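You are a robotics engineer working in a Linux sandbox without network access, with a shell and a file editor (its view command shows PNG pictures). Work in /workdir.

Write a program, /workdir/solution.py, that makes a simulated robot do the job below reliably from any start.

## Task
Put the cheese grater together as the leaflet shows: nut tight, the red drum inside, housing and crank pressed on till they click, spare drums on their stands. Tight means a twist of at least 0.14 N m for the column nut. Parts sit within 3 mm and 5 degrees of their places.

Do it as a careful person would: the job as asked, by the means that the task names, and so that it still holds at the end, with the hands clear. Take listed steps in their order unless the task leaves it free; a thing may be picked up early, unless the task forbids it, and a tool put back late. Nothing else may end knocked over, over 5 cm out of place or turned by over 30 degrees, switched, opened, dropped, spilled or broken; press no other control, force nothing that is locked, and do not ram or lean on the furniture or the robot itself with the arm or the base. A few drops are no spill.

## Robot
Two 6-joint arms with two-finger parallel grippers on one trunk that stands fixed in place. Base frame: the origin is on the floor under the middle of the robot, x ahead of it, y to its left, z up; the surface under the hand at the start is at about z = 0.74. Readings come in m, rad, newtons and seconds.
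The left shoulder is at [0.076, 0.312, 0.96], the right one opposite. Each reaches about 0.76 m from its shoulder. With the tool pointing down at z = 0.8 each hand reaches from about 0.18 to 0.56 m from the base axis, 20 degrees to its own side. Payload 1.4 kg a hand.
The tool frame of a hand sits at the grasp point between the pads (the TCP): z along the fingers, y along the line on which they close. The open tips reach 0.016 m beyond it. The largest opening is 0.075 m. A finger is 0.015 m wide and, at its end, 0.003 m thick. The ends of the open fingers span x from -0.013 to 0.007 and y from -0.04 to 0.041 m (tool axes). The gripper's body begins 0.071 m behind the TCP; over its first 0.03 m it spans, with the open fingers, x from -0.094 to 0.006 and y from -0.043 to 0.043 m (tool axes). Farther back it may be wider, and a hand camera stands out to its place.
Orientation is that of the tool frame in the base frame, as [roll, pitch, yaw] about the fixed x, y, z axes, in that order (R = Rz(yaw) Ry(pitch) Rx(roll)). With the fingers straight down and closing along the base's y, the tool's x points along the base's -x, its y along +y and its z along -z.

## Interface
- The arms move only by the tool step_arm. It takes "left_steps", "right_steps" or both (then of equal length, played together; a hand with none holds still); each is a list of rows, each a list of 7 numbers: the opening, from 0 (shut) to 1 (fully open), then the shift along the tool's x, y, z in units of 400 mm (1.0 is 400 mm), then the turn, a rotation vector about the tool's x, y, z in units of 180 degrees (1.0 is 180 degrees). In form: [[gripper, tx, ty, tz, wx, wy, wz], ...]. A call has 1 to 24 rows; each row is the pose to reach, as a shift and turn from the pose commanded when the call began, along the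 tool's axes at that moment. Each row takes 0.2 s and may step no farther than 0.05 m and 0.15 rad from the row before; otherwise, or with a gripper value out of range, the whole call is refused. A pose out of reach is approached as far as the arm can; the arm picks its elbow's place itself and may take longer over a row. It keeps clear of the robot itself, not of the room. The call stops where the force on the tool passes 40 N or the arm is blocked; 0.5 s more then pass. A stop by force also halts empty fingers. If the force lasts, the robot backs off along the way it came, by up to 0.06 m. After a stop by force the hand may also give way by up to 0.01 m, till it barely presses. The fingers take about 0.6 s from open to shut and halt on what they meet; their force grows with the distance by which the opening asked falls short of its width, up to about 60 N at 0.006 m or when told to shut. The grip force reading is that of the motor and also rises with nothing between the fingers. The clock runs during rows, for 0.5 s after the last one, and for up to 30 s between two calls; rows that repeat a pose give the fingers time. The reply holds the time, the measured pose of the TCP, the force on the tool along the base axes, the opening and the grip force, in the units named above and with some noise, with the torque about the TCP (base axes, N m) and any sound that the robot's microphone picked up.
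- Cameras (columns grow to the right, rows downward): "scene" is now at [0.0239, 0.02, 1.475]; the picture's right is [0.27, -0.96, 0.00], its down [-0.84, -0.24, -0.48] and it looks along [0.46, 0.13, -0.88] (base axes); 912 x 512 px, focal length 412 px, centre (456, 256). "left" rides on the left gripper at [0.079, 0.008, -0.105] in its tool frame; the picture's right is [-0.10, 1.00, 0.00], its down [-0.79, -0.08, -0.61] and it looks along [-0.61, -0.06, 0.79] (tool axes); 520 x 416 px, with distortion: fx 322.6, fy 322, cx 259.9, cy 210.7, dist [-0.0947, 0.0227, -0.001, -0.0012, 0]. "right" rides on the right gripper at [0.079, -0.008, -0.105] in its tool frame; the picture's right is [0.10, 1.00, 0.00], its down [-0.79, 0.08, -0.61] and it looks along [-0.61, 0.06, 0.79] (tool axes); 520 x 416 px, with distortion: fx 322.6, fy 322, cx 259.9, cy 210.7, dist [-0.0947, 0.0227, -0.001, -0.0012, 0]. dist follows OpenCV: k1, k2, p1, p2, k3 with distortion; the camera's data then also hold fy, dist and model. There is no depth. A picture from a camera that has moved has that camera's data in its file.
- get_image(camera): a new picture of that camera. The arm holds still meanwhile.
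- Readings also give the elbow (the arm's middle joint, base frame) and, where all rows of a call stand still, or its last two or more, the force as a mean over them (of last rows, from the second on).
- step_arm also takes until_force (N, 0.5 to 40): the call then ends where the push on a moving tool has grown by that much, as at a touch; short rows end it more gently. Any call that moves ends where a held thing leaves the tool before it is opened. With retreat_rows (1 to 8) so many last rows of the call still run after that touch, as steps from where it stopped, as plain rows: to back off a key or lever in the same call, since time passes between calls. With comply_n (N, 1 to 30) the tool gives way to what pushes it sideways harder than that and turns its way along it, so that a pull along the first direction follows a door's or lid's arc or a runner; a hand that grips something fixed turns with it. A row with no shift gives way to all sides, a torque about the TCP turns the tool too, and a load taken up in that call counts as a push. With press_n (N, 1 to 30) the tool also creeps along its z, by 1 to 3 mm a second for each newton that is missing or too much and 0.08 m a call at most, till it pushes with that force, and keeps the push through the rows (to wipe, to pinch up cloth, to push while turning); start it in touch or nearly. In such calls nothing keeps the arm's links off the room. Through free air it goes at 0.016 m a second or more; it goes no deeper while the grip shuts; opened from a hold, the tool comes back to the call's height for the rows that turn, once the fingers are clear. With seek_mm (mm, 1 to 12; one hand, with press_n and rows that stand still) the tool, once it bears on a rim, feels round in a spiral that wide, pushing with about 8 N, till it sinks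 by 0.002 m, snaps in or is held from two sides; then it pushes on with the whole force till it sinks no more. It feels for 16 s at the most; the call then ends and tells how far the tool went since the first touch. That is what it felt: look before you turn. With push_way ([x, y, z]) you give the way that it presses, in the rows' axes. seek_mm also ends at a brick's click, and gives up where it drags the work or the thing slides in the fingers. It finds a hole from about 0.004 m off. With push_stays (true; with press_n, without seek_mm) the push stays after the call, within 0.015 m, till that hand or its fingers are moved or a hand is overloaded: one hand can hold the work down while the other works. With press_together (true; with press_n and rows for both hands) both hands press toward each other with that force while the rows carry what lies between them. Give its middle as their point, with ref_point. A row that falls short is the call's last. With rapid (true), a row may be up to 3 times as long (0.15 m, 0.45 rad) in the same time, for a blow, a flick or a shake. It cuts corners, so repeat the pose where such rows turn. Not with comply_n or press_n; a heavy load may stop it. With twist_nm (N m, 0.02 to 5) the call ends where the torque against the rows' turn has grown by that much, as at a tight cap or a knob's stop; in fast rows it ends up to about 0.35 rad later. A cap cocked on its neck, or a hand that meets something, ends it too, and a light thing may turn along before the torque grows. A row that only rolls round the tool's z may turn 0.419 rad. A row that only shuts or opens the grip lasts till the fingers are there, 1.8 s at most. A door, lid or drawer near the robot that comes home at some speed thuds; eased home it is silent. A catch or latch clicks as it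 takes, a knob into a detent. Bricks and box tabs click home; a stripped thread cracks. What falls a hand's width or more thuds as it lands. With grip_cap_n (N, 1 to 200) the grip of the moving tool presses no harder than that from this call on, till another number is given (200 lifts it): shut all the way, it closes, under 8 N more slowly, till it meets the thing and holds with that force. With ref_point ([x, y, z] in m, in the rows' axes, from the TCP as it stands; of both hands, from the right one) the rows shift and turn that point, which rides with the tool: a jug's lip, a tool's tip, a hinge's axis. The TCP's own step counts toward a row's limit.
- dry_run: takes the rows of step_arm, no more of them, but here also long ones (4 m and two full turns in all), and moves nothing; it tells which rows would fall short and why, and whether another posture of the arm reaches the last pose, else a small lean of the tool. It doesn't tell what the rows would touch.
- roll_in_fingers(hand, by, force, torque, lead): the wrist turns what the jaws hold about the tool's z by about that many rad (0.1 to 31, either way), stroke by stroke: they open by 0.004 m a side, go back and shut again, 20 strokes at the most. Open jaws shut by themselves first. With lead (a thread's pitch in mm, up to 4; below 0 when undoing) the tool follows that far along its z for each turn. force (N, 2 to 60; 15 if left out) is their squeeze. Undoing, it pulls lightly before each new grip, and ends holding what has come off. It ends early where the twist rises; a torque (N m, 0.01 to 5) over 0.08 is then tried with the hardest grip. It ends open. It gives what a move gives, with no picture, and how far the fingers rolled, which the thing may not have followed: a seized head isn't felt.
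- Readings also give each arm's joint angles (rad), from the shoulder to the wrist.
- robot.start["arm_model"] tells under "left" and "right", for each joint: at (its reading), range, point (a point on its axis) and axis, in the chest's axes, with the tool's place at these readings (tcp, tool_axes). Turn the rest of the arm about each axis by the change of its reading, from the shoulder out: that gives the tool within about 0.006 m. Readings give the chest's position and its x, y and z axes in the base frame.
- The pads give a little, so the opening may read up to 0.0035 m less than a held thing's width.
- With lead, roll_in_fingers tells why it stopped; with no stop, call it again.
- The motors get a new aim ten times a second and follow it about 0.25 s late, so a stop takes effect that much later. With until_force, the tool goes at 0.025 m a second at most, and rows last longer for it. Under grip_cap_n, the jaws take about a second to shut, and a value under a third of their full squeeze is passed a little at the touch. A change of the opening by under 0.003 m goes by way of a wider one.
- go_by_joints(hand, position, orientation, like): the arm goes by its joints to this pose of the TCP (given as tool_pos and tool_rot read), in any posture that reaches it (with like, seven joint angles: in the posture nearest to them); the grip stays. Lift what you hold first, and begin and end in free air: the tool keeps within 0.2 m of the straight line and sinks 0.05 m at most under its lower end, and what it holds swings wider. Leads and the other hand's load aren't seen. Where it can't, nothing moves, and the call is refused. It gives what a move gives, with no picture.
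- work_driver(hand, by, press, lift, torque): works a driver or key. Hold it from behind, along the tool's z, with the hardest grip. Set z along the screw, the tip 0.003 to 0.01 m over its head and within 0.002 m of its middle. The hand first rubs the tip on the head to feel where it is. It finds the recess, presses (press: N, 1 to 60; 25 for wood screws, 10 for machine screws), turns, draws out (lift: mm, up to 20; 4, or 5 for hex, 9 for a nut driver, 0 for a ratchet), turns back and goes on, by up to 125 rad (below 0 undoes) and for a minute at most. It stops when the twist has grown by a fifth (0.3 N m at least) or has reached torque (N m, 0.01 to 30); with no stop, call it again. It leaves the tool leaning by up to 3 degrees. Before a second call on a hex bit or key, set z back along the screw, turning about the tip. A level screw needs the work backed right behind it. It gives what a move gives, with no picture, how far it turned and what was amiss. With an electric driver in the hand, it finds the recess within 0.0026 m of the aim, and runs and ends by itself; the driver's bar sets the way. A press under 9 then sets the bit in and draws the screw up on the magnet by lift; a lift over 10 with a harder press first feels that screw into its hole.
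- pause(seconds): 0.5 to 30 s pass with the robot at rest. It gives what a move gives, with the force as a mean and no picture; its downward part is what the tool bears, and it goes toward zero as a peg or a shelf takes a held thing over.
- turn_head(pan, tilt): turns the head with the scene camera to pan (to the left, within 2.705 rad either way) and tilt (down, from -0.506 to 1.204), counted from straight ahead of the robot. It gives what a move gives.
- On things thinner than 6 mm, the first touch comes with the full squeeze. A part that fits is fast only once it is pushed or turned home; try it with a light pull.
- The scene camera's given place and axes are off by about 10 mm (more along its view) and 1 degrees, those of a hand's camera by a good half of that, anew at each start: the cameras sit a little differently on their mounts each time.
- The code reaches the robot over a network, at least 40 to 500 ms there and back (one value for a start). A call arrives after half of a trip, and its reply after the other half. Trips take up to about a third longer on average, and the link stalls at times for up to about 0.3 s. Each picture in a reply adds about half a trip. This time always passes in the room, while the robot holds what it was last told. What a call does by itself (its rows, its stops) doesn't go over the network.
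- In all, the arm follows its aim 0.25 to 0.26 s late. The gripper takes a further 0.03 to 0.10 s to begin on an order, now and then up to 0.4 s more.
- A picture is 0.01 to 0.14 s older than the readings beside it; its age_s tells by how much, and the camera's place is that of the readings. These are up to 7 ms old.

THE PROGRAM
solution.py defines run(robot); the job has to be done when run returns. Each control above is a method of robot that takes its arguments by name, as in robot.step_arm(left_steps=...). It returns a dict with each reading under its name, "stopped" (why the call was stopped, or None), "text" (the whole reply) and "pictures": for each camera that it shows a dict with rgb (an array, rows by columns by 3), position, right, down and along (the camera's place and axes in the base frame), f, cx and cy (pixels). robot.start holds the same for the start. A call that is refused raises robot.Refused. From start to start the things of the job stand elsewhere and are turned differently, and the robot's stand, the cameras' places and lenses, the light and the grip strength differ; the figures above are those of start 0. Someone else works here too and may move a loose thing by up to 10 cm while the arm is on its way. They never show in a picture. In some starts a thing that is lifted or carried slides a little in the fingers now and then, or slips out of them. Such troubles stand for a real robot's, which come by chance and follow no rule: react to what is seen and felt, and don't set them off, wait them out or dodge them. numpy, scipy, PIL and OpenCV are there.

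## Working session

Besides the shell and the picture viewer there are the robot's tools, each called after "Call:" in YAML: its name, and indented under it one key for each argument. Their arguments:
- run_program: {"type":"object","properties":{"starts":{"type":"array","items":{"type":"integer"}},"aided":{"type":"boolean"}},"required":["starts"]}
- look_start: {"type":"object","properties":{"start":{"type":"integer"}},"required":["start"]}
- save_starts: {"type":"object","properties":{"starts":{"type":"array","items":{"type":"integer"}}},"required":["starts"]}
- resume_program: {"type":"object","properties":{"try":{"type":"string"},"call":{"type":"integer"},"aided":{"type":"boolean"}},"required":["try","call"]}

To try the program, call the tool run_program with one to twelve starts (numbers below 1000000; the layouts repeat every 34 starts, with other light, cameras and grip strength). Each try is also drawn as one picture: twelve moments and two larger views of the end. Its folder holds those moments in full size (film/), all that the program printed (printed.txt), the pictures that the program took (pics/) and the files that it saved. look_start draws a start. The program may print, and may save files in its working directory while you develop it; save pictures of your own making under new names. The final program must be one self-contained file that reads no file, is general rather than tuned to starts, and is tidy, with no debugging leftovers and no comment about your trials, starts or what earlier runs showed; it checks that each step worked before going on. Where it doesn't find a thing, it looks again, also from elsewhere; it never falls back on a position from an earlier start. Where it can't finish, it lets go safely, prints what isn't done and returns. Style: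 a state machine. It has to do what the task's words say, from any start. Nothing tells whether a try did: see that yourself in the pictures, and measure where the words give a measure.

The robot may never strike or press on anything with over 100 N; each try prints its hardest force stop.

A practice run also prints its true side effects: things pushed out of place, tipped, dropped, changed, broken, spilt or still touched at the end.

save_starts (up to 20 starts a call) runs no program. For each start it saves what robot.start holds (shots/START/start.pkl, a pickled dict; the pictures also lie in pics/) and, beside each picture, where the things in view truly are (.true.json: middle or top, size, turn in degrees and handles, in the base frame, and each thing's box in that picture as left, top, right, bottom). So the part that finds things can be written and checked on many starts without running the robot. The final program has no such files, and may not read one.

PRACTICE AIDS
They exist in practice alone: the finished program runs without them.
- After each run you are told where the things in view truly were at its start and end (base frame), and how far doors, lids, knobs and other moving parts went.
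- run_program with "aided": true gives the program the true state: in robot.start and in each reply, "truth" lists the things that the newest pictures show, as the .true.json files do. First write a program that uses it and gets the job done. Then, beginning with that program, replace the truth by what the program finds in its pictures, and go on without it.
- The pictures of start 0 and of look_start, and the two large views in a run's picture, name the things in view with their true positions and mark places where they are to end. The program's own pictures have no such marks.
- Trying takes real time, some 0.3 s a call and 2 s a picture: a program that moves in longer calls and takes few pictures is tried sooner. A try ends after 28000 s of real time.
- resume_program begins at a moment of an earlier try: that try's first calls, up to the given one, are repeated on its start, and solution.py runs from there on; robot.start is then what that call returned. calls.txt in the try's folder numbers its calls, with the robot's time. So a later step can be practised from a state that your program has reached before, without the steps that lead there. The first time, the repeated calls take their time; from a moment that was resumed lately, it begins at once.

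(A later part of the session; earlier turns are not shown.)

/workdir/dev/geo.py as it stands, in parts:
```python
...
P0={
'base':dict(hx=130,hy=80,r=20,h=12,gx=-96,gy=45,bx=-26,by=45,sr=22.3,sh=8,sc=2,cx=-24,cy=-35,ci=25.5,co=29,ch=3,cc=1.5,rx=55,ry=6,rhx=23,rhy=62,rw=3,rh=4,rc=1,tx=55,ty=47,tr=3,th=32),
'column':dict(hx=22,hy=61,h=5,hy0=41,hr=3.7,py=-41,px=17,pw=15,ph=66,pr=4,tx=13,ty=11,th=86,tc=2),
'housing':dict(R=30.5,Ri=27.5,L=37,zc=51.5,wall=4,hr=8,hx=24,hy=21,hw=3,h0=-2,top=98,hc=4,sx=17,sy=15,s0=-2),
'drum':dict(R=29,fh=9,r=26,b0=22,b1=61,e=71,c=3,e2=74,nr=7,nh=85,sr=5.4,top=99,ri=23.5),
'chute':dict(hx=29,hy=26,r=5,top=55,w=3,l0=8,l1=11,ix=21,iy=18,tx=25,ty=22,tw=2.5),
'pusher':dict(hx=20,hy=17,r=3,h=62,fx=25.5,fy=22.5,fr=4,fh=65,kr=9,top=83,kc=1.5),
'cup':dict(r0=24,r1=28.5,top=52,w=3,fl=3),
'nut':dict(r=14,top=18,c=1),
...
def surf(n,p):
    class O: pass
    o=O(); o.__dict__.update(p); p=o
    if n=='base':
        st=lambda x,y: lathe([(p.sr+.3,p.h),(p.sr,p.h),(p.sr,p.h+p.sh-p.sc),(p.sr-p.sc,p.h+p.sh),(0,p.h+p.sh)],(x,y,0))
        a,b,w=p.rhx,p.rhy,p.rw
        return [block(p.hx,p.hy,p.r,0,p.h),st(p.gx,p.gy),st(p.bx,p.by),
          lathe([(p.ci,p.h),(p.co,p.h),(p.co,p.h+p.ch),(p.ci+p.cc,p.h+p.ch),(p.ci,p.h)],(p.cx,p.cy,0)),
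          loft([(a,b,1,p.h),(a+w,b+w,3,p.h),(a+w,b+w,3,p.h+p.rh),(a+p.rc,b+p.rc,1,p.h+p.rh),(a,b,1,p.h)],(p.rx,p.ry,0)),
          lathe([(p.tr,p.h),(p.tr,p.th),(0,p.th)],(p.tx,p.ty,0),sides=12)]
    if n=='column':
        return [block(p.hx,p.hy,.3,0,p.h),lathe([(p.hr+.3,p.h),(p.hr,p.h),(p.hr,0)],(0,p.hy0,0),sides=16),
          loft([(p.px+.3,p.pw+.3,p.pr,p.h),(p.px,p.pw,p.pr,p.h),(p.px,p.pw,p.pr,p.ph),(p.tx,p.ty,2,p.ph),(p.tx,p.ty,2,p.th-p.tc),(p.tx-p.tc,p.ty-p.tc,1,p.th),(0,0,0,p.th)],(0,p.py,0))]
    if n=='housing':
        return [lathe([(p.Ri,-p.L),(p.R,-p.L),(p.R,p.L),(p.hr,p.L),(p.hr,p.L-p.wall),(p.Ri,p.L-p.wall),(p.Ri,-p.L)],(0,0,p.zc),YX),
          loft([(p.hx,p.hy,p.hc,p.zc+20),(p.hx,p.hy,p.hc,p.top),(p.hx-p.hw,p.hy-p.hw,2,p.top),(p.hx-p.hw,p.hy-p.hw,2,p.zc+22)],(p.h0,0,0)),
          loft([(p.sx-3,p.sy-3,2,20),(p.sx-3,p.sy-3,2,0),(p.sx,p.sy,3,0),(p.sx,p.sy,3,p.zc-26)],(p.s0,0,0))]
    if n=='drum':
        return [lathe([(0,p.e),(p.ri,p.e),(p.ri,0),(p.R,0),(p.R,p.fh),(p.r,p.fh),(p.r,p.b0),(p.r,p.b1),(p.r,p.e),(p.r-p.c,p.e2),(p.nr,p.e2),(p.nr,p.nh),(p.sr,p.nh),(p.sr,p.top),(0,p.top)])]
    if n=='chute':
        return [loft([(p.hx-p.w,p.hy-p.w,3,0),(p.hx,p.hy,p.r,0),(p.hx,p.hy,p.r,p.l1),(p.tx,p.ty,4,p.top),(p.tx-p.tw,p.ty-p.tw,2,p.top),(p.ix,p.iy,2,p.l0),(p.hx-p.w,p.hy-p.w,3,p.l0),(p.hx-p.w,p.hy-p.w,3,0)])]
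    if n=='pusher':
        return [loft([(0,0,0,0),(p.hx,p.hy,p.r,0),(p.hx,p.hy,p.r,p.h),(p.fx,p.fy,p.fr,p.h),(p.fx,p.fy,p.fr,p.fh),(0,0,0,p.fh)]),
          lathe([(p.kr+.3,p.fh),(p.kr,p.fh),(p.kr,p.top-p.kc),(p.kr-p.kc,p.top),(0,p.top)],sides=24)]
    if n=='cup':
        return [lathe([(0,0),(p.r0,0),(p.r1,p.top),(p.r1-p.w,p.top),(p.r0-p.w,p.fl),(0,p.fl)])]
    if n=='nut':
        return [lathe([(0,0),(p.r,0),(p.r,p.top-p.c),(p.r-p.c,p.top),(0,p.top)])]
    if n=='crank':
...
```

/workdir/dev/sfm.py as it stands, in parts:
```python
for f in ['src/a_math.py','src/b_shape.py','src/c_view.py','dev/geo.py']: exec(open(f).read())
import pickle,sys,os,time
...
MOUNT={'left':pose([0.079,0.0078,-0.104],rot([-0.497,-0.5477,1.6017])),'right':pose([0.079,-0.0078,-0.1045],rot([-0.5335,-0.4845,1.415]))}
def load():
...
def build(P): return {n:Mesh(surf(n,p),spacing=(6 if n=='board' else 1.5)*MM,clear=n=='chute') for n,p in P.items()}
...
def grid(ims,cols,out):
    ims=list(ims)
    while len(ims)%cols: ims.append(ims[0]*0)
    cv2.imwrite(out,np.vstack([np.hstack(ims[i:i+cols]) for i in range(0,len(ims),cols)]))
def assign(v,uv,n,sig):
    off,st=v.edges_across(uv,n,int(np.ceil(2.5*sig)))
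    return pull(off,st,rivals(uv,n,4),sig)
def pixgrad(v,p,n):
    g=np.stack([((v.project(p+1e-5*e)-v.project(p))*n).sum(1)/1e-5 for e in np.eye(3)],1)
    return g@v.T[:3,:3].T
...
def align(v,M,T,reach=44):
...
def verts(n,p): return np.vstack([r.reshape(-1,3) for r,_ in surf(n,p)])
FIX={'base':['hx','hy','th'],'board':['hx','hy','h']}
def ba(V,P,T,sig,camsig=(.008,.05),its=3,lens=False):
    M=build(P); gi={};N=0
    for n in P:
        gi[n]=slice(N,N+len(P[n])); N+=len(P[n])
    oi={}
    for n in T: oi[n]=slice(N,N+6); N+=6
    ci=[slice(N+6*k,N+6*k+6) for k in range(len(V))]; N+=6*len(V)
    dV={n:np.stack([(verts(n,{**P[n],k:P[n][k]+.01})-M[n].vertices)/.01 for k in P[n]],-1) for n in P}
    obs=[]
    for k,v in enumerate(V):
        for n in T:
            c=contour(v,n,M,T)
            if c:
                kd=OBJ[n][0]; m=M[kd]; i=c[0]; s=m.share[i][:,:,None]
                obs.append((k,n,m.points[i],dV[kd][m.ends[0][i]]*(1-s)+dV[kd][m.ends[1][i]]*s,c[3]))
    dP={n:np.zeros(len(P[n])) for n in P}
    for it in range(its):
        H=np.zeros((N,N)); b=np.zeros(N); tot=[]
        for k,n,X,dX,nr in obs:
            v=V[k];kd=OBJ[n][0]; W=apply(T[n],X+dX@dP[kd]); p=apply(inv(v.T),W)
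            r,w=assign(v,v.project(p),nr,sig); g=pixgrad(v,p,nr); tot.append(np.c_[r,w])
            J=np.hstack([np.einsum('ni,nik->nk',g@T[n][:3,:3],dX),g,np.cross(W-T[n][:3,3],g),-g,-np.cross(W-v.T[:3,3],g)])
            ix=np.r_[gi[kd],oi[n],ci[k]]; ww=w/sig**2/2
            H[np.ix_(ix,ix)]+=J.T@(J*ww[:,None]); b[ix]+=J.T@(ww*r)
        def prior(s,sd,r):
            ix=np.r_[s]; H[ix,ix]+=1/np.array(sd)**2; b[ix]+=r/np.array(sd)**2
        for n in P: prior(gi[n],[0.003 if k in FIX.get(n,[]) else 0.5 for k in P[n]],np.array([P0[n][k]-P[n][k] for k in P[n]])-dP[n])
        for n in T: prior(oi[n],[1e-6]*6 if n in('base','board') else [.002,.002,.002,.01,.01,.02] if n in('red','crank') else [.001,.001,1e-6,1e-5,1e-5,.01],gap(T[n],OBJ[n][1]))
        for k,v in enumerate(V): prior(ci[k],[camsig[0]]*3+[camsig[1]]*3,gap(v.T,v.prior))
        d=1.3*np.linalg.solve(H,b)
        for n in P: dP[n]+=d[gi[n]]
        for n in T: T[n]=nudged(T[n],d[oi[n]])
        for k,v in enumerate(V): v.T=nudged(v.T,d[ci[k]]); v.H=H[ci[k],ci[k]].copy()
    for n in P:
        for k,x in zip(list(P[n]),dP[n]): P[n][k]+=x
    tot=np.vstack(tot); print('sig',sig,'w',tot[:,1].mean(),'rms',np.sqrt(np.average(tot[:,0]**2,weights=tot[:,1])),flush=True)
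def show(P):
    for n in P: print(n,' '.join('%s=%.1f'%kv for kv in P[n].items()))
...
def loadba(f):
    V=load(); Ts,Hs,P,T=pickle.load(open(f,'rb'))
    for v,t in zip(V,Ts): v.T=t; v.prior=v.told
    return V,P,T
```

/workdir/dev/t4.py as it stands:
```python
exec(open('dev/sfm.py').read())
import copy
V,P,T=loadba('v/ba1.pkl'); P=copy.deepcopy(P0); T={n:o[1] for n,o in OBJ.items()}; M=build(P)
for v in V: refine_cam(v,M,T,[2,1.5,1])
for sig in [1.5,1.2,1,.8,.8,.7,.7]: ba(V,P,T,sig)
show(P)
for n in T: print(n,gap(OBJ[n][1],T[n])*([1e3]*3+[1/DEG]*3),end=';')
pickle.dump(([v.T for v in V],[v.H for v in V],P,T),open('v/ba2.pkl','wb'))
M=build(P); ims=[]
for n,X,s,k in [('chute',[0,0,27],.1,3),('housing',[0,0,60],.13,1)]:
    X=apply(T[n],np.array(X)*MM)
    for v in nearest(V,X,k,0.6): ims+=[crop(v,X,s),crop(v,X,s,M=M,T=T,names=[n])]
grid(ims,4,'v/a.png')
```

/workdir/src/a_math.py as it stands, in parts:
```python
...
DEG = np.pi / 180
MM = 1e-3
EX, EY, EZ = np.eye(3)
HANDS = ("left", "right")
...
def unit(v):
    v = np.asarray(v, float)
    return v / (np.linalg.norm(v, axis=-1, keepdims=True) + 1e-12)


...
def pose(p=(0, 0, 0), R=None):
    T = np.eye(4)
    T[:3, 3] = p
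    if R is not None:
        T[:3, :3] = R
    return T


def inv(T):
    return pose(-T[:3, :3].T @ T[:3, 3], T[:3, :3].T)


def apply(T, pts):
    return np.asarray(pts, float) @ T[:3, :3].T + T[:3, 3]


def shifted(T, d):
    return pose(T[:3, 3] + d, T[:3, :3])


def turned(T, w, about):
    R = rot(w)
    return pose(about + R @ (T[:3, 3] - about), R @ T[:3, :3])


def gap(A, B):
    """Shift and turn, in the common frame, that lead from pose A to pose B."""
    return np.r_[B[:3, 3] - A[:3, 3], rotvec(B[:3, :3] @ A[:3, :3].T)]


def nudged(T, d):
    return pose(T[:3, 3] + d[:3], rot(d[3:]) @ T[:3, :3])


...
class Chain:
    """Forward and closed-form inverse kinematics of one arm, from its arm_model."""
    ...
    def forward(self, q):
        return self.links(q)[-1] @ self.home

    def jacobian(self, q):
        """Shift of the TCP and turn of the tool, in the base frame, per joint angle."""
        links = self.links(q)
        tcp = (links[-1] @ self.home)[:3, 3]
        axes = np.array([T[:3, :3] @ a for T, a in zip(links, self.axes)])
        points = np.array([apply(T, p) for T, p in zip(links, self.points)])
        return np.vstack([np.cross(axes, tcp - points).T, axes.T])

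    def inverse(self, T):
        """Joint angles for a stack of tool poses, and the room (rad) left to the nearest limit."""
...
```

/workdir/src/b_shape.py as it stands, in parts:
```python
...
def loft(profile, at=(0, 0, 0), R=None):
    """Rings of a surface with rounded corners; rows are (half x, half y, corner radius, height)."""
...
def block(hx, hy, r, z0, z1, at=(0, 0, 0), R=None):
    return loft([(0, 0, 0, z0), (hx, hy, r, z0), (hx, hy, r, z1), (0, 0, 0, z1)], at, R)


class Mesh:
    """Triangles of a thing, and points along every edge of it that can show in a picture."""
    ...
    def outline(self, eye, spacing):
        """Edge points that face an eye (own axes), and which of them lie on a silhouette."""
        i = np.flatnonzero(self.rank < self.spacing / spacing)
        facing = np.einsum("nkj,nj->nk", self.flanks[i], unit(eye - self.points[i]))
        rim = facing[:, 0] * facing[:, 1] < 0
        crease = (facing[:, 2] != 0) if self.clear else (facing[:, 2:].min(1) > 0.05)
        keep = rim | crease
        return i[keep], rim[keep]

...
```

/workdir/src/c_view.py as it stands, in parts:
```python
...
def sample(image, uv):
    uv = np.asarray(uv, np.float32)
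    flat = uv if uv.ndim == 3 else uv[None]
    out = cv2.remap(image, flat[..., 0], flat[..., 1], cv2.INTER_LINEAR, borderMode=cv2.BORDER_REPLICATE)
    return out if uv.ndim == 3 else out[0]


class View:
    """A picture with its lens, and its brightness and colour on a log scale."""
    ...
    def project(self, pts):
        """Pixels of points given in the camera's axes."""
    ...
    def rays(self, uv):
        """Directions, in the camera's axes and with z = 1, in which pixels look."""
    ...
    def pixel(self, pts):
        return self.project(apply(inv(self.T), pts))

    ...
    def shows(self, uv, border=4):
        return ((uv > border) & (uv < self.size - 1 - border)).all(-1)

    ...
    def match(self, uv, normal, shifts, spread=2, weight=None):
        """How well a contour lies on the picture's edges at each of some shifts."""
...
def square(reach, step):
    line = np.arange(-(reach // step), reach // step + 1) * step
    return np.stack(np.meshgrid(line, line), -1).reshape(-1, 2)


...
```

View /workdir/v/a.png

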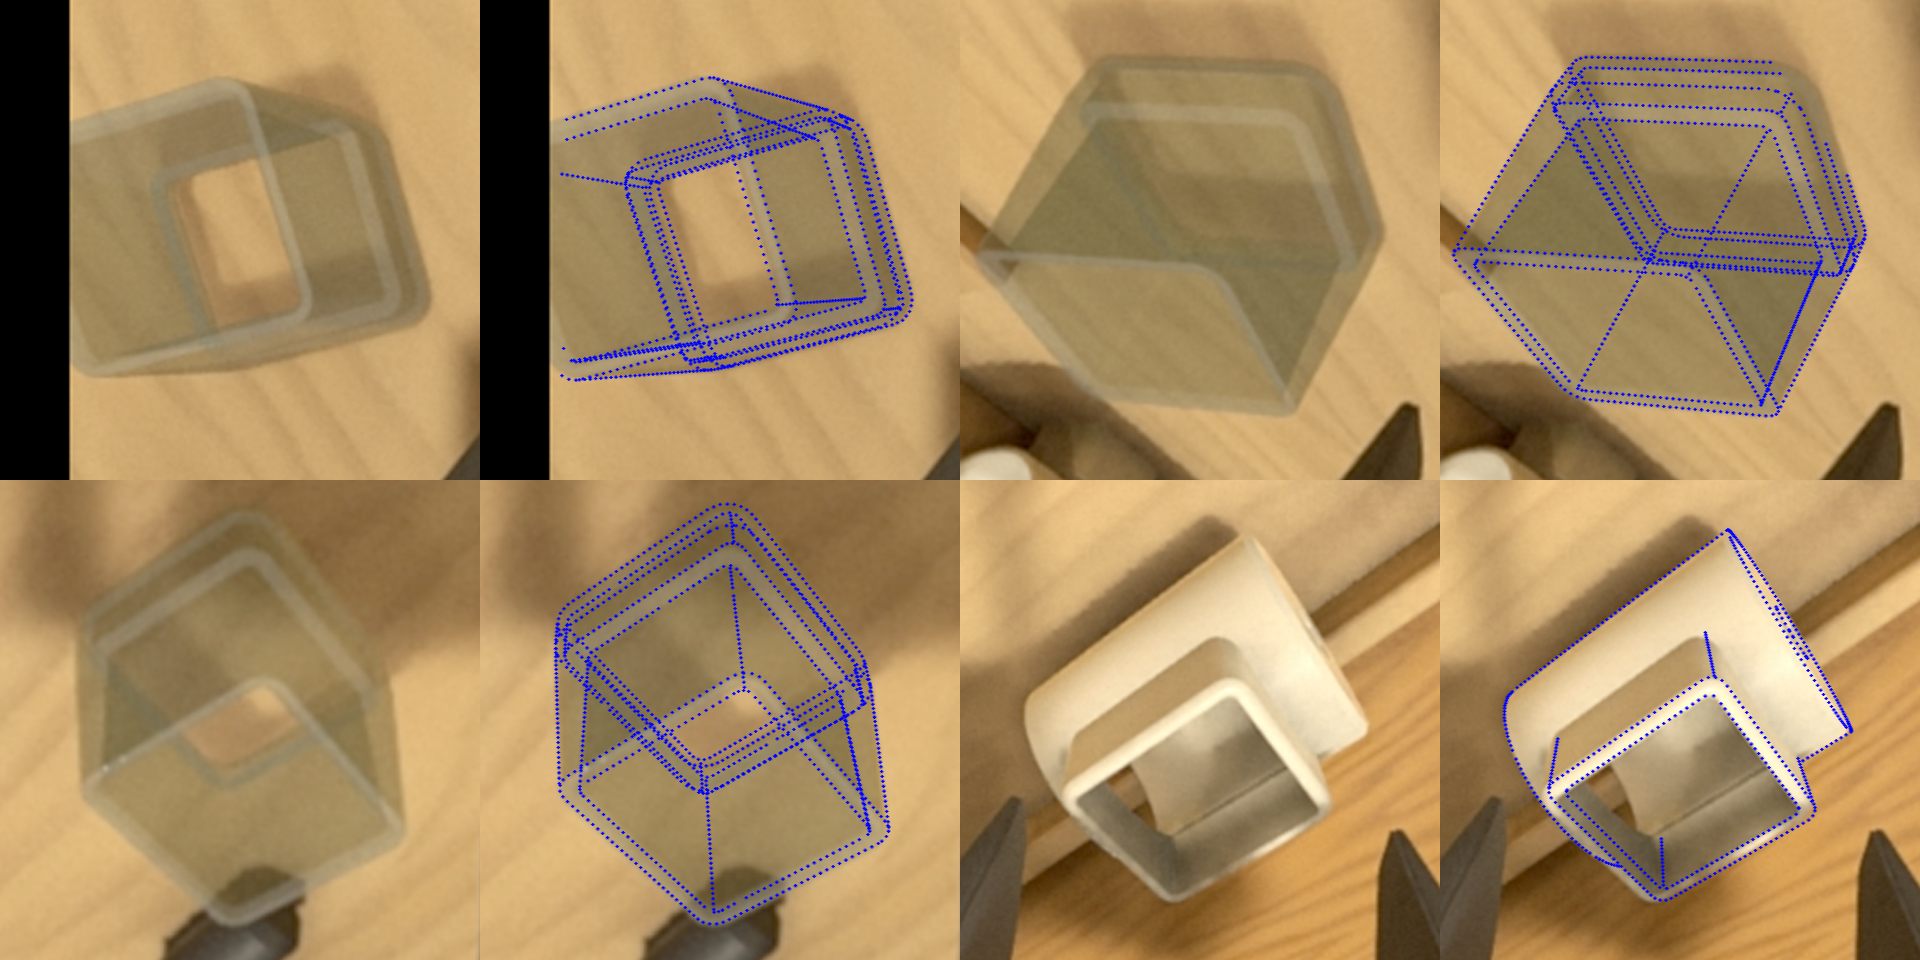

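```bash
cd /workdir; python3 - <<'E'
s=open('src/b_shape.py').read()
s=s.replace('''        crease = (facing[:, 2] != 0) if self.clear else (facing[:, 2:].min(1) > 0.05)
        keep = rim | crease''','''        keep = rim | (facing[:, 2:].min(1) > 0.05)''')
open('src/b_shape.py','w').write(s)
s=open('dev/geo.py').read()
s=s.replace("block(p.hx,p.hy,p.r,0,p.h),st(","loft([(p.hx,p.hy,p.r,0),(p.hx,p.hy,p.r,p.h-p.c),(p.hx-p.c,p.hy-p.c,p.r-p.c,p.h),(0,0,0,p.h)]),st(").replace("r=20,h=12,","r=20,h=12,c=1.5,").replace("sr=22.3,sh=8,sc=2","sr=22,sh=10,sc=3")
s=s.replace("(p.hx,p.hy,p.r,p.l1),(p.tx","(p.hx,p.hy,p.r,p.l1),(p.tx,p.ty,4,p.l2),(p.tx").replace("l0=8,l1=11,ix=21,iy=18,tx=25,ty=22,tw=2.5","l0=9,l1=11,l2=12,ix=22,iy=19,tx=25,ty=22,tw=3").replace("hx=29,hy=26,r=5","hx=29,hy=26,r=7")
s=s.replace("h=62,fx=25.5,fy=22.5,fr=4,fh=65,kr=9","h=61,fx=25.5,fy=22.5,fr=4,fh=64,kr=11").replace("e=71,c=3,e2=74,nr=7","e=72,c=3,e2=75,nr=7.5").replace("hx=24,hy=21,hw=3,h0=-2","hx=25,hy=22,hw=3,h0=-2").replace("zc=51.5","zc=52.5").replace("hy=61,h=5","hy=61,h=6").replace("w=3,fl=3","w=3.5,fl=4").replace("kc=2)","kc=3)")
open('dev/geo.py','w').write(s)
s=open('dev/sfm.py').read()
s=s.replace("'base':['hx','hy','th']","'base':['h','th']").replace("[.001,.001,1e-6,1e-5,1e-5,.01]","[.00003,.00003,1e-6,1e-5,1e-5,.01]")
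open('dev/sfm.py','w').write(s)
E
sed -i 's/ba2.pkl/ba3.pkl/; s/ba1.pkl/ba2.pkl/; s/\[1.5,1.2,1,.8,.8,.7,.7\]/[1.5,1.2,1,1,.8,.8,.8,.7,.7,.7]/' dev/t4.py; python3 dev/t4.py | tail -12
cat > dev/t5.py <<'E'
exec(open('dev/sfm.py').read())
np.set_printoptions(precision=2)
V=load(); Ts,Hs,P,T=pickle.load(open(sys.argv[1],'rb'))
d0=pickle.load(open(f'shots/4/start.pkl','rb'))
def twist(p,c): # 6x6 : world shift/turn about p -> shift/turn at c
    A=np.eye(6); d=c-p; A[:3,3:]=np.cross(np.eye(3),d).T; return A
for h in HANDS:
    ch=Chain(d0['arm_model'][h],[0,0,0.96])
    D=[]
    for v,t,H in zip(V,Ts,Hs):
        if v.cam!=h: continue
        C=np.linalg.inv(H)
        if np.sqrt(np.trace(C[3:,3:]))>0.004: continue
        tool=v.told@inv(MOUNT[h]); q=ch.inverse(tool)[0][0]
        J=ch.jacobian(q); L=ch.links(q); c=t[:3,3]; Jc=twist(tool[:3,3],c)@J
        ax=J[3:].T; pts=np.array([apply(a,p) for a,p in zip(L,ch.points)])
        mom=lambda c,n: np.array([np.cross(ax[j],c-pts[j])@-EZ if j<n else 0 for j in range(6)])
        g=9.81*(1.2*mom(pts[2],2)+0.9*mom(pts[3],3)+0.5*mom(pts[4],4)+1.0*mom(apply(tool,[-.04,0,-.11]),6))
        RR=np.kron(np.eye(2),tool[:3,:3])
        B=dict(mount=twist(tool[:3,3],c)@RR,joint=Jc,sag=Jc*g,play=Jc*np.tanh(g/.05),dir=Jc*np.clip((ch.inverse(v.cmd)[0][0]-q)/.003,-1,1),
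           scale=Jc*(q-[0,.3,1.6,1.1,1.57,0]),shift=np.eye(6)[:,:3],tilt=twist(ch.points[0],c)[:,3:5],
           links=np.vstack([np.hstack([l[:3,:3] for l in L[:5]]),np.zeros((3,15))])*0.1,ecc=np.hstack([Jc*np.sin(2*q),Jc*np.cos(2*q)])*.1,
           tw=np.hstack([twist(p,c)[:,3:]@l[:3,:3] for l,p in zip(L[:5],pts)])*.1)
        D.append((B,gap(v.told,t),np.linalg.cholesky(np.linalg.inv(C+np.diag([.0005**2]*3+[.002**2]*3))).T))
    base=['mount','joint','shift']
    for use in [[],['sag'],['sag','tilt'],['sag','play'],['sag','dir'],['sag','scale'],['sag','links'],['sag','ecc'],['sag','tw'],['sag','dir','play'],['sag','dir','play','tilt'],['sag','dir','play','tilt','scale'],['sag','dir','play','tilt','links']]:
        A=np.array([np.hstack([B[k] for k in base+use]) for B,_,_ in D]); y=np.array([d[1] for d in D]); W=np.array([d[2] for d in D]); w=np.ones(len(D))
        for it in range(5):
            AW=(W@A*w[:,None,None]).reshape(-1,A.shape[2]); yW=(np.einsum('nij,nj->ni',W,y)*w[:,None]).ravel()
            x=np.linalg.solve(AW.T@AW+np.eye(A.shape[2])/.02**2,AW.T@yW); e=y-A@x; c2=(np.einsum('nij,nj->ni',W,e)**2).sum(1); w=1/np.sqrt(1+c2/30)
        print(h,len(D),use,'%.1f'%np.median(c2),np.median(abs(e),0)*1.48*([1e3]*3+[1/DEG]*3))
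        if use==['sag','dir','play','tilt']:
            i=0
            for k in base+use: n=D[0][0][k].shape[1]; print('   ',k,x[i:i+n]*1e3); i+=n
E
python3 dev/t5.py v/ba3.pkl
```

```text
sig 0.7 w 0.5519247399070215 rms 0.4595403102204741
base hx=130.0 hy=80.1 r=19.8 h=12.0 c=1.8 gx=-96.2 gy=44.3 bx=-26.1 by=44.3 sr=22.0 sh=9.5 sc=3.1 cx=-24.1 cy=-34.8 ci=25.0 co=29.0 ch=3.5 cc=2.0 rx=55.0 ry=6.1 rhx=22.4 rhy=61.4 rw=3.6 rh=3.9 rc=1.5 tx=55.5 ty=47.0 tr=2.8 th=32.0
column hx=22.1 hy=61.2 h=5.4 hy0=41.0 hr=3.4 py=-41.4 px=17.0 pw=15.0 ph=65.3 pr=4.2 tx=12.5 ty=10.5 th=85.3 tc=2.0
housing R=30.5 Ri=28.3 L=36.9 zc=50.7 wall=3.0 hr=8.0 hx=25.2 hy=22.2 hw=3.3 h0=-2.7 top=96.0 hc=4.5 sx=17.1 sy=15.6 s0=-2.6
drum R=29.1 fh=8.7 r=26.0 b0=21.6 b1=60.0 e=70.5 c=2.5 e2=74.7 nr=7.9 nh=83.0 sr=5.4 top=96.8 ri=23.0
chute hx=28.9 hy=25.7 r=7.8 top=53.7 w=2.2 l0=11.0 l1=8.1 l2=11.1 ix=22.1 iy=19.1 tx=25.6 ty=22.6 tw=3.5
pusher hx=20.1 hy=17.9 r=1.5 h=60.3 fx=25.0 fy=22.4 fr=3.4 fh=63.1 kr=11.1 top=82.3 kc=2.2
cup r0=23.9 r1=28.5 top=51.3 w=3.7 fl=4.7
nut r=13.9 top=16.0 c=0.1
crank hr=10.9 hh=21.1 a0=15.5 a1=21.1 aw=6.5 L=55.0 kr=10.9 k0=14.5 top=56.1 sr=5.5 kc=3.5
board hx=430.0 hy=165.0 h=12.0 ry=158.8 rw=5.7 rh=35.3 rx=429.5 kx=286.3 ky=82.9 kh=7.8 kz=19.7
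base [-0.  0.  0.  0.  0.  0.];board [ 0.  0. -0. -0. -0.  0.];column [ 0.05 -0.01 -0.   -0.    0.    0.29];housing [ 0.03 -0.06 -0.    0.    0.    0.2 ];green [-0.01  0.01 -0.    0.    0.    0.25];blue [ 0.01  0.03  0.   -0.    0.   -0.2 ];red [-0.09 -0.64 -0.05  0.22 -0.17 -0.03];chute [-0.13 -0.05  0.   -0.   -0.    0.12];pusher [-0.01  0.   -0.    0.    0.   -0.71];cup [-0.02  0.03  0.    0.   -0.    0.32];nut [-0.07  0.   -0.    0.   -0.    0.05];crank [-0.22 -0.26 -0.42 -0.88  0.9   0.35];left 34 [] 19.1 [0.71 0.54 0.89 0.44 0.3  0.21]
left 34 ['sag'] 12.6 [0.78 0.77 0.82 0.37 0.22 0.19]
left 34 ['sag', 'tilt'] 5.7 [0.66 0.71 0.42 0.09 0.15 0.24]
left 34 ['sag', 'play'] 12.6 [0.8  0.7  0.74 0.37 0.22 0.19]
left 34 ['sag', 'dir'] 11.9 [0.66 0.44 0.71 0.36 0.22 0.14]
left 34 ['sag', 'scale'] 13.2 [0.86 0.64 0.86 0.38 0.22 0.18]
left 34 ['sag', 'links'] 12.8 [0.77 0.63 0.82 0.41 0.22 0.19]
left 34 ['sag', 'ecc'] 12.4 [0.84 0.74 0.83 0.36 0.2  0.18]
left 34 ['sag', 'tw'] 11.1 [0.77 0.76 0.71 0.33 0.23 0.18]
left 34 ['sag', 'dir', 'play'] 12.6 [0.67 0.48 0.74 0.34 0.24 0.14]
left 34 ['sag', 'dir', 'play', 'tilt'] 4.4 [0.58 0.5  0.47 0.08 0.14 0.14]
    mount [-2.88  0.28  1.73  1.83 -2.26  0.22]
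    joint [ 9.22  3.42  6.42 32.07 18.37 -0.24]
    shift [12.75  1.13 -1.72]
    sag [ 0.    0.23 -0.48  7.44 -2.87  0.51]
    dir [-1.92 -0.78 -0.14  0.33 -0.3  -0.77]
    play [0.   3.42 6.42 1.38 2.19 9.89]
    tilt [  5.55 -12.65]
left 34 ['sag', 'dir', 'play', 'tilt', 'scale'] 4.4 [0.62 0.49 0.48 0.09 0.14 0.14]
left 34 ['sag', 'dir', 'play', 'tilt', 'links'] 4.5 [0.66 0.54 0.46 0.08 0.15 0.14]
right 40 [] 15.3 [0.93 0.86 1.27 0.21 0.27 0.21]
right 40 ['sag'] 9.8 [0.6  0.6  1.01 0.1  0.17 0.22]
right 40 ['sag', 'tilt'] 8.0 [0.54 0.55 0.73 0.15 0.17 0.2 ]
right 40 ['sag', 'play'] 9.1 [0.47 0.61 0.96 0.1  0.16 0.22]
right 40 ['sag', 'dir'] 5.4 [0.52 0.41 0.88 0.08 0.17 0.09]
right 40 ['sag', 'scale'] 8.5 [0.71 0.72 0.86 0.12 0.16 0.2 ]
right 40 ['sag', 'links'] 7.2 [0.68 0.76 0.67 0.08 0.16 0.21]
right 40 ['sag', 'ecc'] 8.4 [0.71 0.6  1.01 0.1  0.17 0.18]
right 40 ['sag', 'tw'] 9.8 [0.64 0.55 1.04 0.11 0.17 0.18]
right 40 ['sag', 'dir', 'play'] 5.4 [0.54 0.41 0.89 0.09 0.16 0.1 ]
right 40 ['sag', 'dir', 'play', 'tilt'] 4.7 [0.51 0.45 0.61 0.11 0.17 0.1 ]
    mount [ 4.35 -0.04  0.1  13.3  -1.39 18.56]
    joint [  6.14  -0.74  -0.92 -45.71  19.8   18.56]
    shift [-7.8  -0.71  2.82]
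    sag [0.   0.59 1.56 2.27 7.14 0.06]
    dir [-2.9  -0.73 -0.51 -0.81 -0.78 -0.48]
    play [ 0.   -0.74 -0.92  1.82  1.11  0.97]
    tilt [-1.4  -5.57]
right 40 ['sag', 'dir', 'play', 'tilt', 'scale'] 4.2 [0.46 0.47 0.5  0.09 0.14 0.08]
right 40 ['sag', 'dir', 'play', 'tilt', 'links'] 4.1 [0.43 0.53 0.48 0.08 0.16 0.09]
```

```bash
cd /workdir; python3 - <<'E'
s=open('dev/sfm.py').read()
s=s.replace("N+=6*len(V)\n","N+=6*len(V)\n    li={'left':slice(N,N+5),'right':slice(N+5,N+10)}; N+=10\n")
s=s.replace("            ix=np.r_[gi[kd],oi[n],ci[k]];","            xy=(v.project(p)-v.centre)/v.focal; J=np.hstack([J,xy*nr,nr,((xy*nr).sum(1)*(xy**2).sum(1))[:,None]])\n            ix=np.r_[gi[kd],oi[n],ci[k],li[v.cam]];")
s=s.replace("        d=1.3*np.linalg.solve(H,b)\n        for n in P: dP","        for h in HANDS: prior(li[h],[5 if lens else 1e-4]*5,0)\n        d=1.5*np.linalg.solve(H,b)\n        for v in V: e=d[li[v.cam]]; v.focal=v.focal+e[:2]; v.centre=v.centre+e[2:4]; v.dist=v.dist+[e[4]/322,0,0,0,0]\n        for n in P: dP")
open('dev/sfm.py','w').write(s)
E
cat > dev/t4.py <<'E'
exec(open('dev/sfm.py').read())
import copy
V,P,T=loadba('v/ba3.pkl'); P=copy.deepcopy(P0)
for sig in [1.2,1.2,1,1,1,.8,.8,.8,.7,.7,.7]:
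    ba(V,P,T,sig,lens=True)
    print([np.r_[v.focal,v.centre,v.dist[0]*100] for v in (V[3],V[-1])])
show(P)
pickle.dump(([v.T for v in V],[v.H for v in V],P,T),open('v/ba4.pkl','wb'))
E
python3 dev/t4.py | tail -16; python3 dev/t5.py v/ba4.pkl | grep -A7 "'play', 'tilt'\]"
```

```text
sig 0.7 w 0.5528983770974257 rms 0.4592994657390523
[array([319.84, 319.59, 259.8 , 207.24,  -9.61]), array([320.06, 320.02, 259.4 , 207.58,  -9.58])]
sig 0.7 w 0.5535345923898431 rms 0.4583853793229348
[array([320.04, 319.75, 259.82, 207.56,  -9.58]), array([320.02, 320.04, 259.44, 207.43,  -9.56])]
sig 0.7 w 0.5520613447843876 rms 0.4576658198082367
[array([320.  , 319.69, 259.73, 207.55,  -9.6 ]), array([320.05, 320.04, 259.46, 207.57,  -9.57])]
base hx=130.0 hy=80.0 r=19.7 h=12.0 c=1.8 gx=-96.1 gy=44.3 bx=-26.0 by=44.3 sr=22.0 sh=9.5 sc=3.1 cx=-24.0 cy=-34.9 ci=25.0 co=29.0 ch=3.0 cc=2.0 rx=55.0 ry=6.1 rhx=22.4 rhy=61.4 rw=3.6 rh=3.9 rc=1.5 tx=55.4 ty=47.0 tr=2.8 th=32.0
column hx=22.1 hy=61.2 h=5.5 hy0=41.0 hr=3.4 py=-41.5 px=17.0 pw=15.0 ph=65.2 pr=4.1 tx=12.4 ty=10.5 th=85.1 tc=2.1
housing R=30.4 Ri=28.3 L=36.8 zc=50.6 wall=2.9 hr=8.0 hx=25.1 hy=22.2 hw=3.3 h0=-2.7 top=95.8 hc=4.5 sx=17.1 sy=15.5 s0=-2.5
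drum R=29.1 fh=8.7 r=25.9 b0=21.4 b1=59.9 e=70.4 c=2.5 e2=74.5 nr=7.9 nh=82.7 sr=5.5 top=96.5 ri=23.0
chute hx=28.9 hy=25.7 r=7.9 top=53.5 w=2.3 l0=10.9 l1=8.0 l2=11.1 ix=22.1 iy=19.1 tx=25.6 ty=22.6 tw=3.5
pusher hx=19.9 hy=17.9 r=1.3 h=60.3 fx=25.0 fy=22.4 fr=3.5 fh=63.1 kr=11.1 top=82.4 kc=2.2
cup r0=23.9 r1=28.5 top=51.2 w=3.7 fl=4.7
nut r=13.9 top=16.0 c=0.1
crank hr=10.9 hh=21.1 a0=15.6 a1=21.1 aw=6.4 L=55.0 kr=10.9 k0=14.6 top=56.2 sr=5.5 kc=3.6
board hx=430.0 hy=165.0 h=12.0 ry=158.8 rw=5.7 rh=35.2 rx=429.5 kx=286.1 ky=83.0 kh=7.9 kz=20.0
left 34 ['sag', 'dir', 'play', 'tilt'] 5.4 [0.66 0.57 0.42 0.09 0.14 0.14]
    mount [-3.12  0.27  5.52  0.91  4.09 -0.25]
    joint [ 9.93  4.22  1.72 24.67 18.99  0.23]
    shift [12.9   1.17  1.41]
    sag [0.   0.02 2.26 5.81 5.79 0.22]
    dir [-1.99 -0.64 -0.12  0.27 -0.42 -0.59]
    play [0.   4.22 1.72 1.2  2.08 4.49]
    tilt [  5.82 -11.38]
--
right 40 ['sag', 'dir', 'play', 'tilt'] 4.5 [0.61 0.57 0.57 0.12 0.14 0.09]
    mount [ 4.02  0.16  3.65 13.24  4.96 18.53]
    joint [  6.33  -0.95  -3.3  -45.04  19.82  18.54]
    shift [-7.65 -0.63  3.65]
    sag [ 0.    0.53  2.35  2.17  3.01 -0.04]
    dir [-2.94 -0.65 -0.5  -0.93 -1.22 -0.46]
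    play [ 0.   -0.95 -3.3   2.08  1.86 -1.15]
    tilt [-2.44 -5.01]
```

```bash
cd /workdir; cat > dev/t8.py <<'E'
exec(open('dev/sfm.py').read())
V,P,T=loadba('v/ba3.pkl'); M=build(P)
g=np.mean([np.hypot(*[cv2.Scharr(v.tone[...,0],cv2.CV_32F,*o,scale=1/32) for o in((1,0),(0,1))]) for v in V if v.cam=='right'],0)
im=cv2.resize((255-255*np.clip((g-0.008)/0.08,0,1)**.6).astype(np.uint8)[160:],None,fx=3,fy=3,interpolation=cv2.INTER_CUBIC); im=cv2.cvtColor(im,cv2.COLOR_GRAY2BGR)
out=[]
for e in pickle.load(open('runs/007_start4/log.pkl','rb')):
    if e[0]=='pic' and e[2]=='other':
        v=View(e[3]); v.mask=V[-1].mask; v.blind=v.mask>0; v.prior=v.told; align(v,M,T)
        d=e[5];Tt=pose(d['right_tool_pos'],Rotation.from_euler('xyz',d['right_tool_rot']).as_matrix())
        ch=Chain(pickle.load(open(f'shots/4/start.pkl','rb'))['arm_model']['right'],[0,0,.96]); q=ch.inverse(Tt)[0][0]
        Tt=turned(shifted(ch.forward(q+np.array([6,3,6,-46,20,18])*1e-3),[-.0078,-.0007,.0028]),np.array([-.0014,-.0056,0]),ch.points[0])
        eye=apply(inv(Tt),v.T[:3,3]); w=d['right_grip_width']/2; print(eye)
        a,z=np.meshgrid(np.arange(-120,120,.6),np.arange(-170,30,.6))
        if abs(eye[1])>abs(eye[0]): X=np.stack([a,0*a+np.sign(eye[1])*(w*1e3+10),z],-1)
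        else: X=np.stack([0*a-20,a,z],-1)
        r=sample(v.rgb[...,::-1].copy(),v.pixel(apply(Tt,X*MM))); r=(255*np.clip(r/200.,0,1)**.55).astype(np.uint8)
        for x in range(-120,120,20):
            for zz in range(-160,30,20): cv2.circle(r,(int((x+120)/.6),int((zz+170)/.6)),2 if x==0 or zz==0 else 1,(255,255,0),-1)
        out.append(r)
o=np.hstack(out); cv2.imwrite('v/a.png',np.vstack([np.pad(im,((0,0),(0,o.shape[1]-im.shape[1]),(0,0))),o]))
E
python3 dev/t8.py
```

```text
[-0.18  0.25 -0.04]
[ 0.2   0.24 -0.04]
[-0.3  -0.07 -0.03]
[-0.18 -0.25 -0.03]
```

View /workdir/v/a.png

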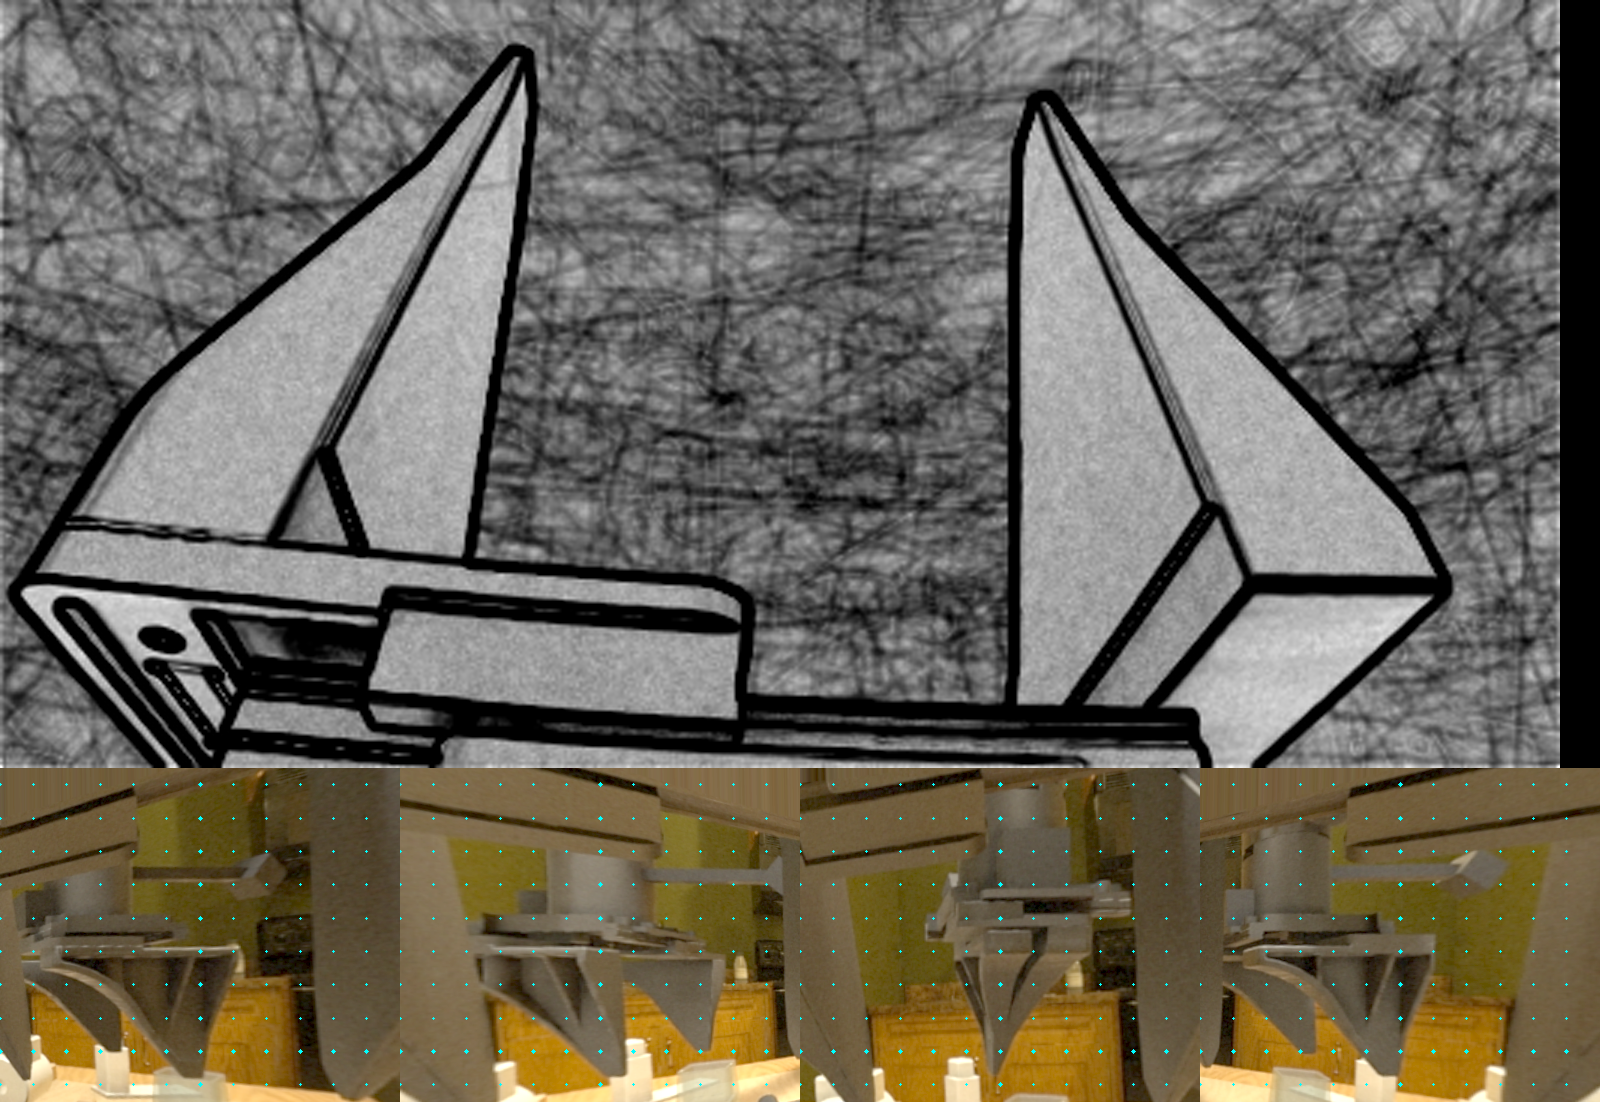

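```bash
cd /workdir; cat > dev/t9.py <<'E'
exec(open('dev/sfm.py').read())
F=dict(xf0=3,xb0=-9,yo0=2,z1=-10,xf1=6,xb1=-25,yi1=0.5,yo1=10,z2=-50,xf2=11,xb2=-52,yi2=1.5,yo2=25,z3=-62,xf3=12,yi3=3,yo3=25,z0=16,yi0=0)
def fing(p,s):
    R=[]
    for z,xf,xb,yi,yo in [(p['z3'],p['xf3'],-85,p['yi3'],p['yo3']),(p['z2'],p['xf2'],p['xb2'],p['yi2'],p['yo2']),(p['z1'],p['xf1'],p['xb1'],p['yi1'],p['yo1']),(p['z0'],p['xf0'],p['xb0'],p['yi0'],p['yo0']),(p['z0'],-3,-3,1,1)]:
        R.append(np.array([(xf,s*yi,z),(xf,s*yo,z),(xb,s*yo,z),(xb,s*yi,z)])[::s])
    return np.array(R)*MM,'sharp'
V=[]
for s in range(40):
    d=pickle.load(open(f'shots/{s}/start.pkl','rb'))
    for h in HANDS:
        v=View(d['pictures'][h]); v.T=MOUNT[h].copy(); v.cam=h; V.append(v)
        if sys.argv[1]=='1': v.focal=np.array([320.,320]); v.centre=np.array([259.5,207.5])
v=V[9]
for nm,a,b in [('tipf',(518,52),(1044,96)),('tipb',(531,110),(1018,155)),('k1',(422,162),(1128,214)),('k2',(140,400),(1410,508)),('in',(326,450),(1213,507))]:
    C=nudged(np.eye(4),np.array([4.35,0,0.1,13,-1.4,0])*1e-3)@v.T
    o=[C[:3,3]*[1,-1,1],C[:3,3]]; r=[unit(C[:3,:3]@v.rays(np.array(a)/3+[-.33,159.67]))*[1,-1,1],unit(C[:3,:3]@v.rays(np.array(b)/3+[-.33,159.67]))]
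    A=[np.eye(3)-np.outer(x,x) for x in r]; print(nm,np.linalg.solve(sum(A),A[0]@o[0]+A[1]@o[1])*1e3-[0,37.5,0])
def cont(v,M):
    out=[]
    for s in (1,-1):
        m=M[s]; A=inv(v.T)@pose([0,s*.0375,0]); i,rim=m.outline(inv(A)[:3,3],.001); i=i[rim]
        p=apply(A,m.points[i]); uv=v.project(p); k=v.shows(uv)&(uv[:,1]<335); i,p,uv=i[k],p[k],uv[k]
        t=unit(v.project(p+1e-4*m.tangents[i]@A[:3,:3].T)-uv); sh=m.share[i][:,:,None]
        out.append((p,uv,t[:,::-1]*[1,-1],dV[s][m.ends[0][i]]*(1-sh)+dV[s][m.ends[1][i]]*sh))
    return [np.concatenate(x) for x in zip(*out)]
for it,sig in enumerate([0,8,8,6,6,4,4,3,3,2,2,2,1.5,1.5,1,1,1]):
    M={s:Mesh([fing(F,s)],spacing=MM) for s in(1,-1)}
    dV={s:np.stack([(fing({**F,k:F[k]+.01},s)[0].reshape(-1,3)-M[s].vertices)/.01 for k in F],-1) for s in M}
    n=len(F); N=n+6*len(V); H=np.zeros((N,N)); b=np.zeros(N); q=[]
    for k,v in enumerate(V):
        p,uv,nr,dX=cont(v,M)
        if sig==0:
            sh=square(26,2); d=sh[v.match(uv,nr,sh,3).argmax()]; v.maps={}; v.T=v.T@pose([-d[0]/320*.11,-d[1]/320*.11,0]); continue
        r,w=assign(v,uv,nr,sig); g=pixgrad(v,p,nr); W=apply(v.T,p)
        J=np.hstack([np.einsum('ni,nik->nk',g,dX),-g,-np.cross(W-v.T[:3,3],g)]); ix=np.r_[0:n,n+6*k:n+6*k+6]; ww=w/sig**2/2
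        H[np.ix_(ix,ix)]+=J.T@(J*ww[:,None]); b[ix]+=J.T@(ww*r); ix=ix[n:]; pr=1/np.array([.003]*3+[.007]*3)**2
        H[ix,ix]+=pr; b[ix]+=pr*gap(v.T,MOUNT[v.cam]); q.append((w.mean(),np.sqrt(np.average(r*r,weights=w))))
    if sig==0: continue
    H[range(n),range(n)]+=0.2; d=np.linalg.solve(H,b)
    for k,x in zip(list(F),d): F[k]+=x
    for k,v in enumerate(V): v.T=nudged(v.T,d[n+6*k:n+6*k+6])
print(np.percentile(q,[0,10,50,100],axis=0)); print(' '.join('%s=%.1f'%kv for kv in F.items()))
E=np.array([gap(MOUNT[v.cam],v.T) for v in V])*([1e3]*3+[1/DEG]*3); print(E[::2].mean(0),E[1::2].mean(0),E.std(0),abs(E).max(0),E[8:10])
ims=[]
for k in np.argsort(np.array(q)[:,0])[[0,1,40]]:
    v=V[k]; im=(255*(v.rgb[...,::-1]/255.)**.6).astype(np.uint8)
    for u in cont(v,M)[1]: im[int(round(u[1])),int(round(u[0]))]=(255,255,0)
    ims.append(im[140:])
grid(ims,3,'v/a.png')
E
python3 dev/t9.py 0 | tail -8;  python3 dev/t9.py 1
```

```text
in [ 13.45   0.05 -58.85]
[[0.36 0.39]
 [0.64 0.42]
 [0.65 0.47]
 [0.68 0.81]]
xf0=9.1 xb0=-0.1 yo0=-4.8 z1=-10.8 xf1=11.6 xb1=-7.7 yi1=-5.0 yo1=-4.8 z2=-56.6 xf2=12.0 xb2=-47.1 yi2=-2.7 yo2=13.8 z3=-63.5 xf3=15.5 yi3=3.0 yo3=12.3 z0=-0.9 yi0=-4.9
[-4.21 -1.16  0.22  0.04 -0.07  0.05] [-4.48  1.37 -0.24 -0.02 -0.16 -0.06] [3.53 3.38 4.39 0.3  0.29 0.29] [14.02  9.14 13.64  0.66  0.87  0.63] [[-7.1  -0.7   1.83  0.05 -0.26  0.07]
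 [-1.23  1.43 -0.18  0.6   0.07 -0.07]]
tipf [10.   -0.66  6.55]
tipb [-0.14 -1.87  6.35]
k1 [  9.12   5.44 -16.99]
k2 [ 27.38   7.24 -67.3 ]
in [ 13.41   0.04 -59.81]
[[0.35 0.4 ]
 [0.6  0.45]
 [0.62 0.48]
 [0.66 0.86]]
xf0=13.6 xb0=0.1 yo0=-4.7 z1=-10.8 xf1=12.2 xb1=-7.8 yi1=-4.5 yo1=-5.0 z2=-56.0 xf2=11.5 xb2=-48.1 yi2=-2.0 yo2=14.9 z3=-62.2 xf3=14.8 yi3=3.0 yo3=13.5 z0=-1.7 yi0=-4.6
[-3.18 -1.15  0.37  0.02 -0.05 -0.01] [-3.36  1.39 -0.38 -0.05 -0.09 -0.  ] [3.64 3.45 4.26 0.32 0.23 0.29] [13.2   9.34 13.68  1.16  0.72  0.64] [[-6.15 -0.79  1.87 -0.   -0.18 -0.03]
 [-0.17  1.43 -0.07  0.6   0.14 -0.02]]
```

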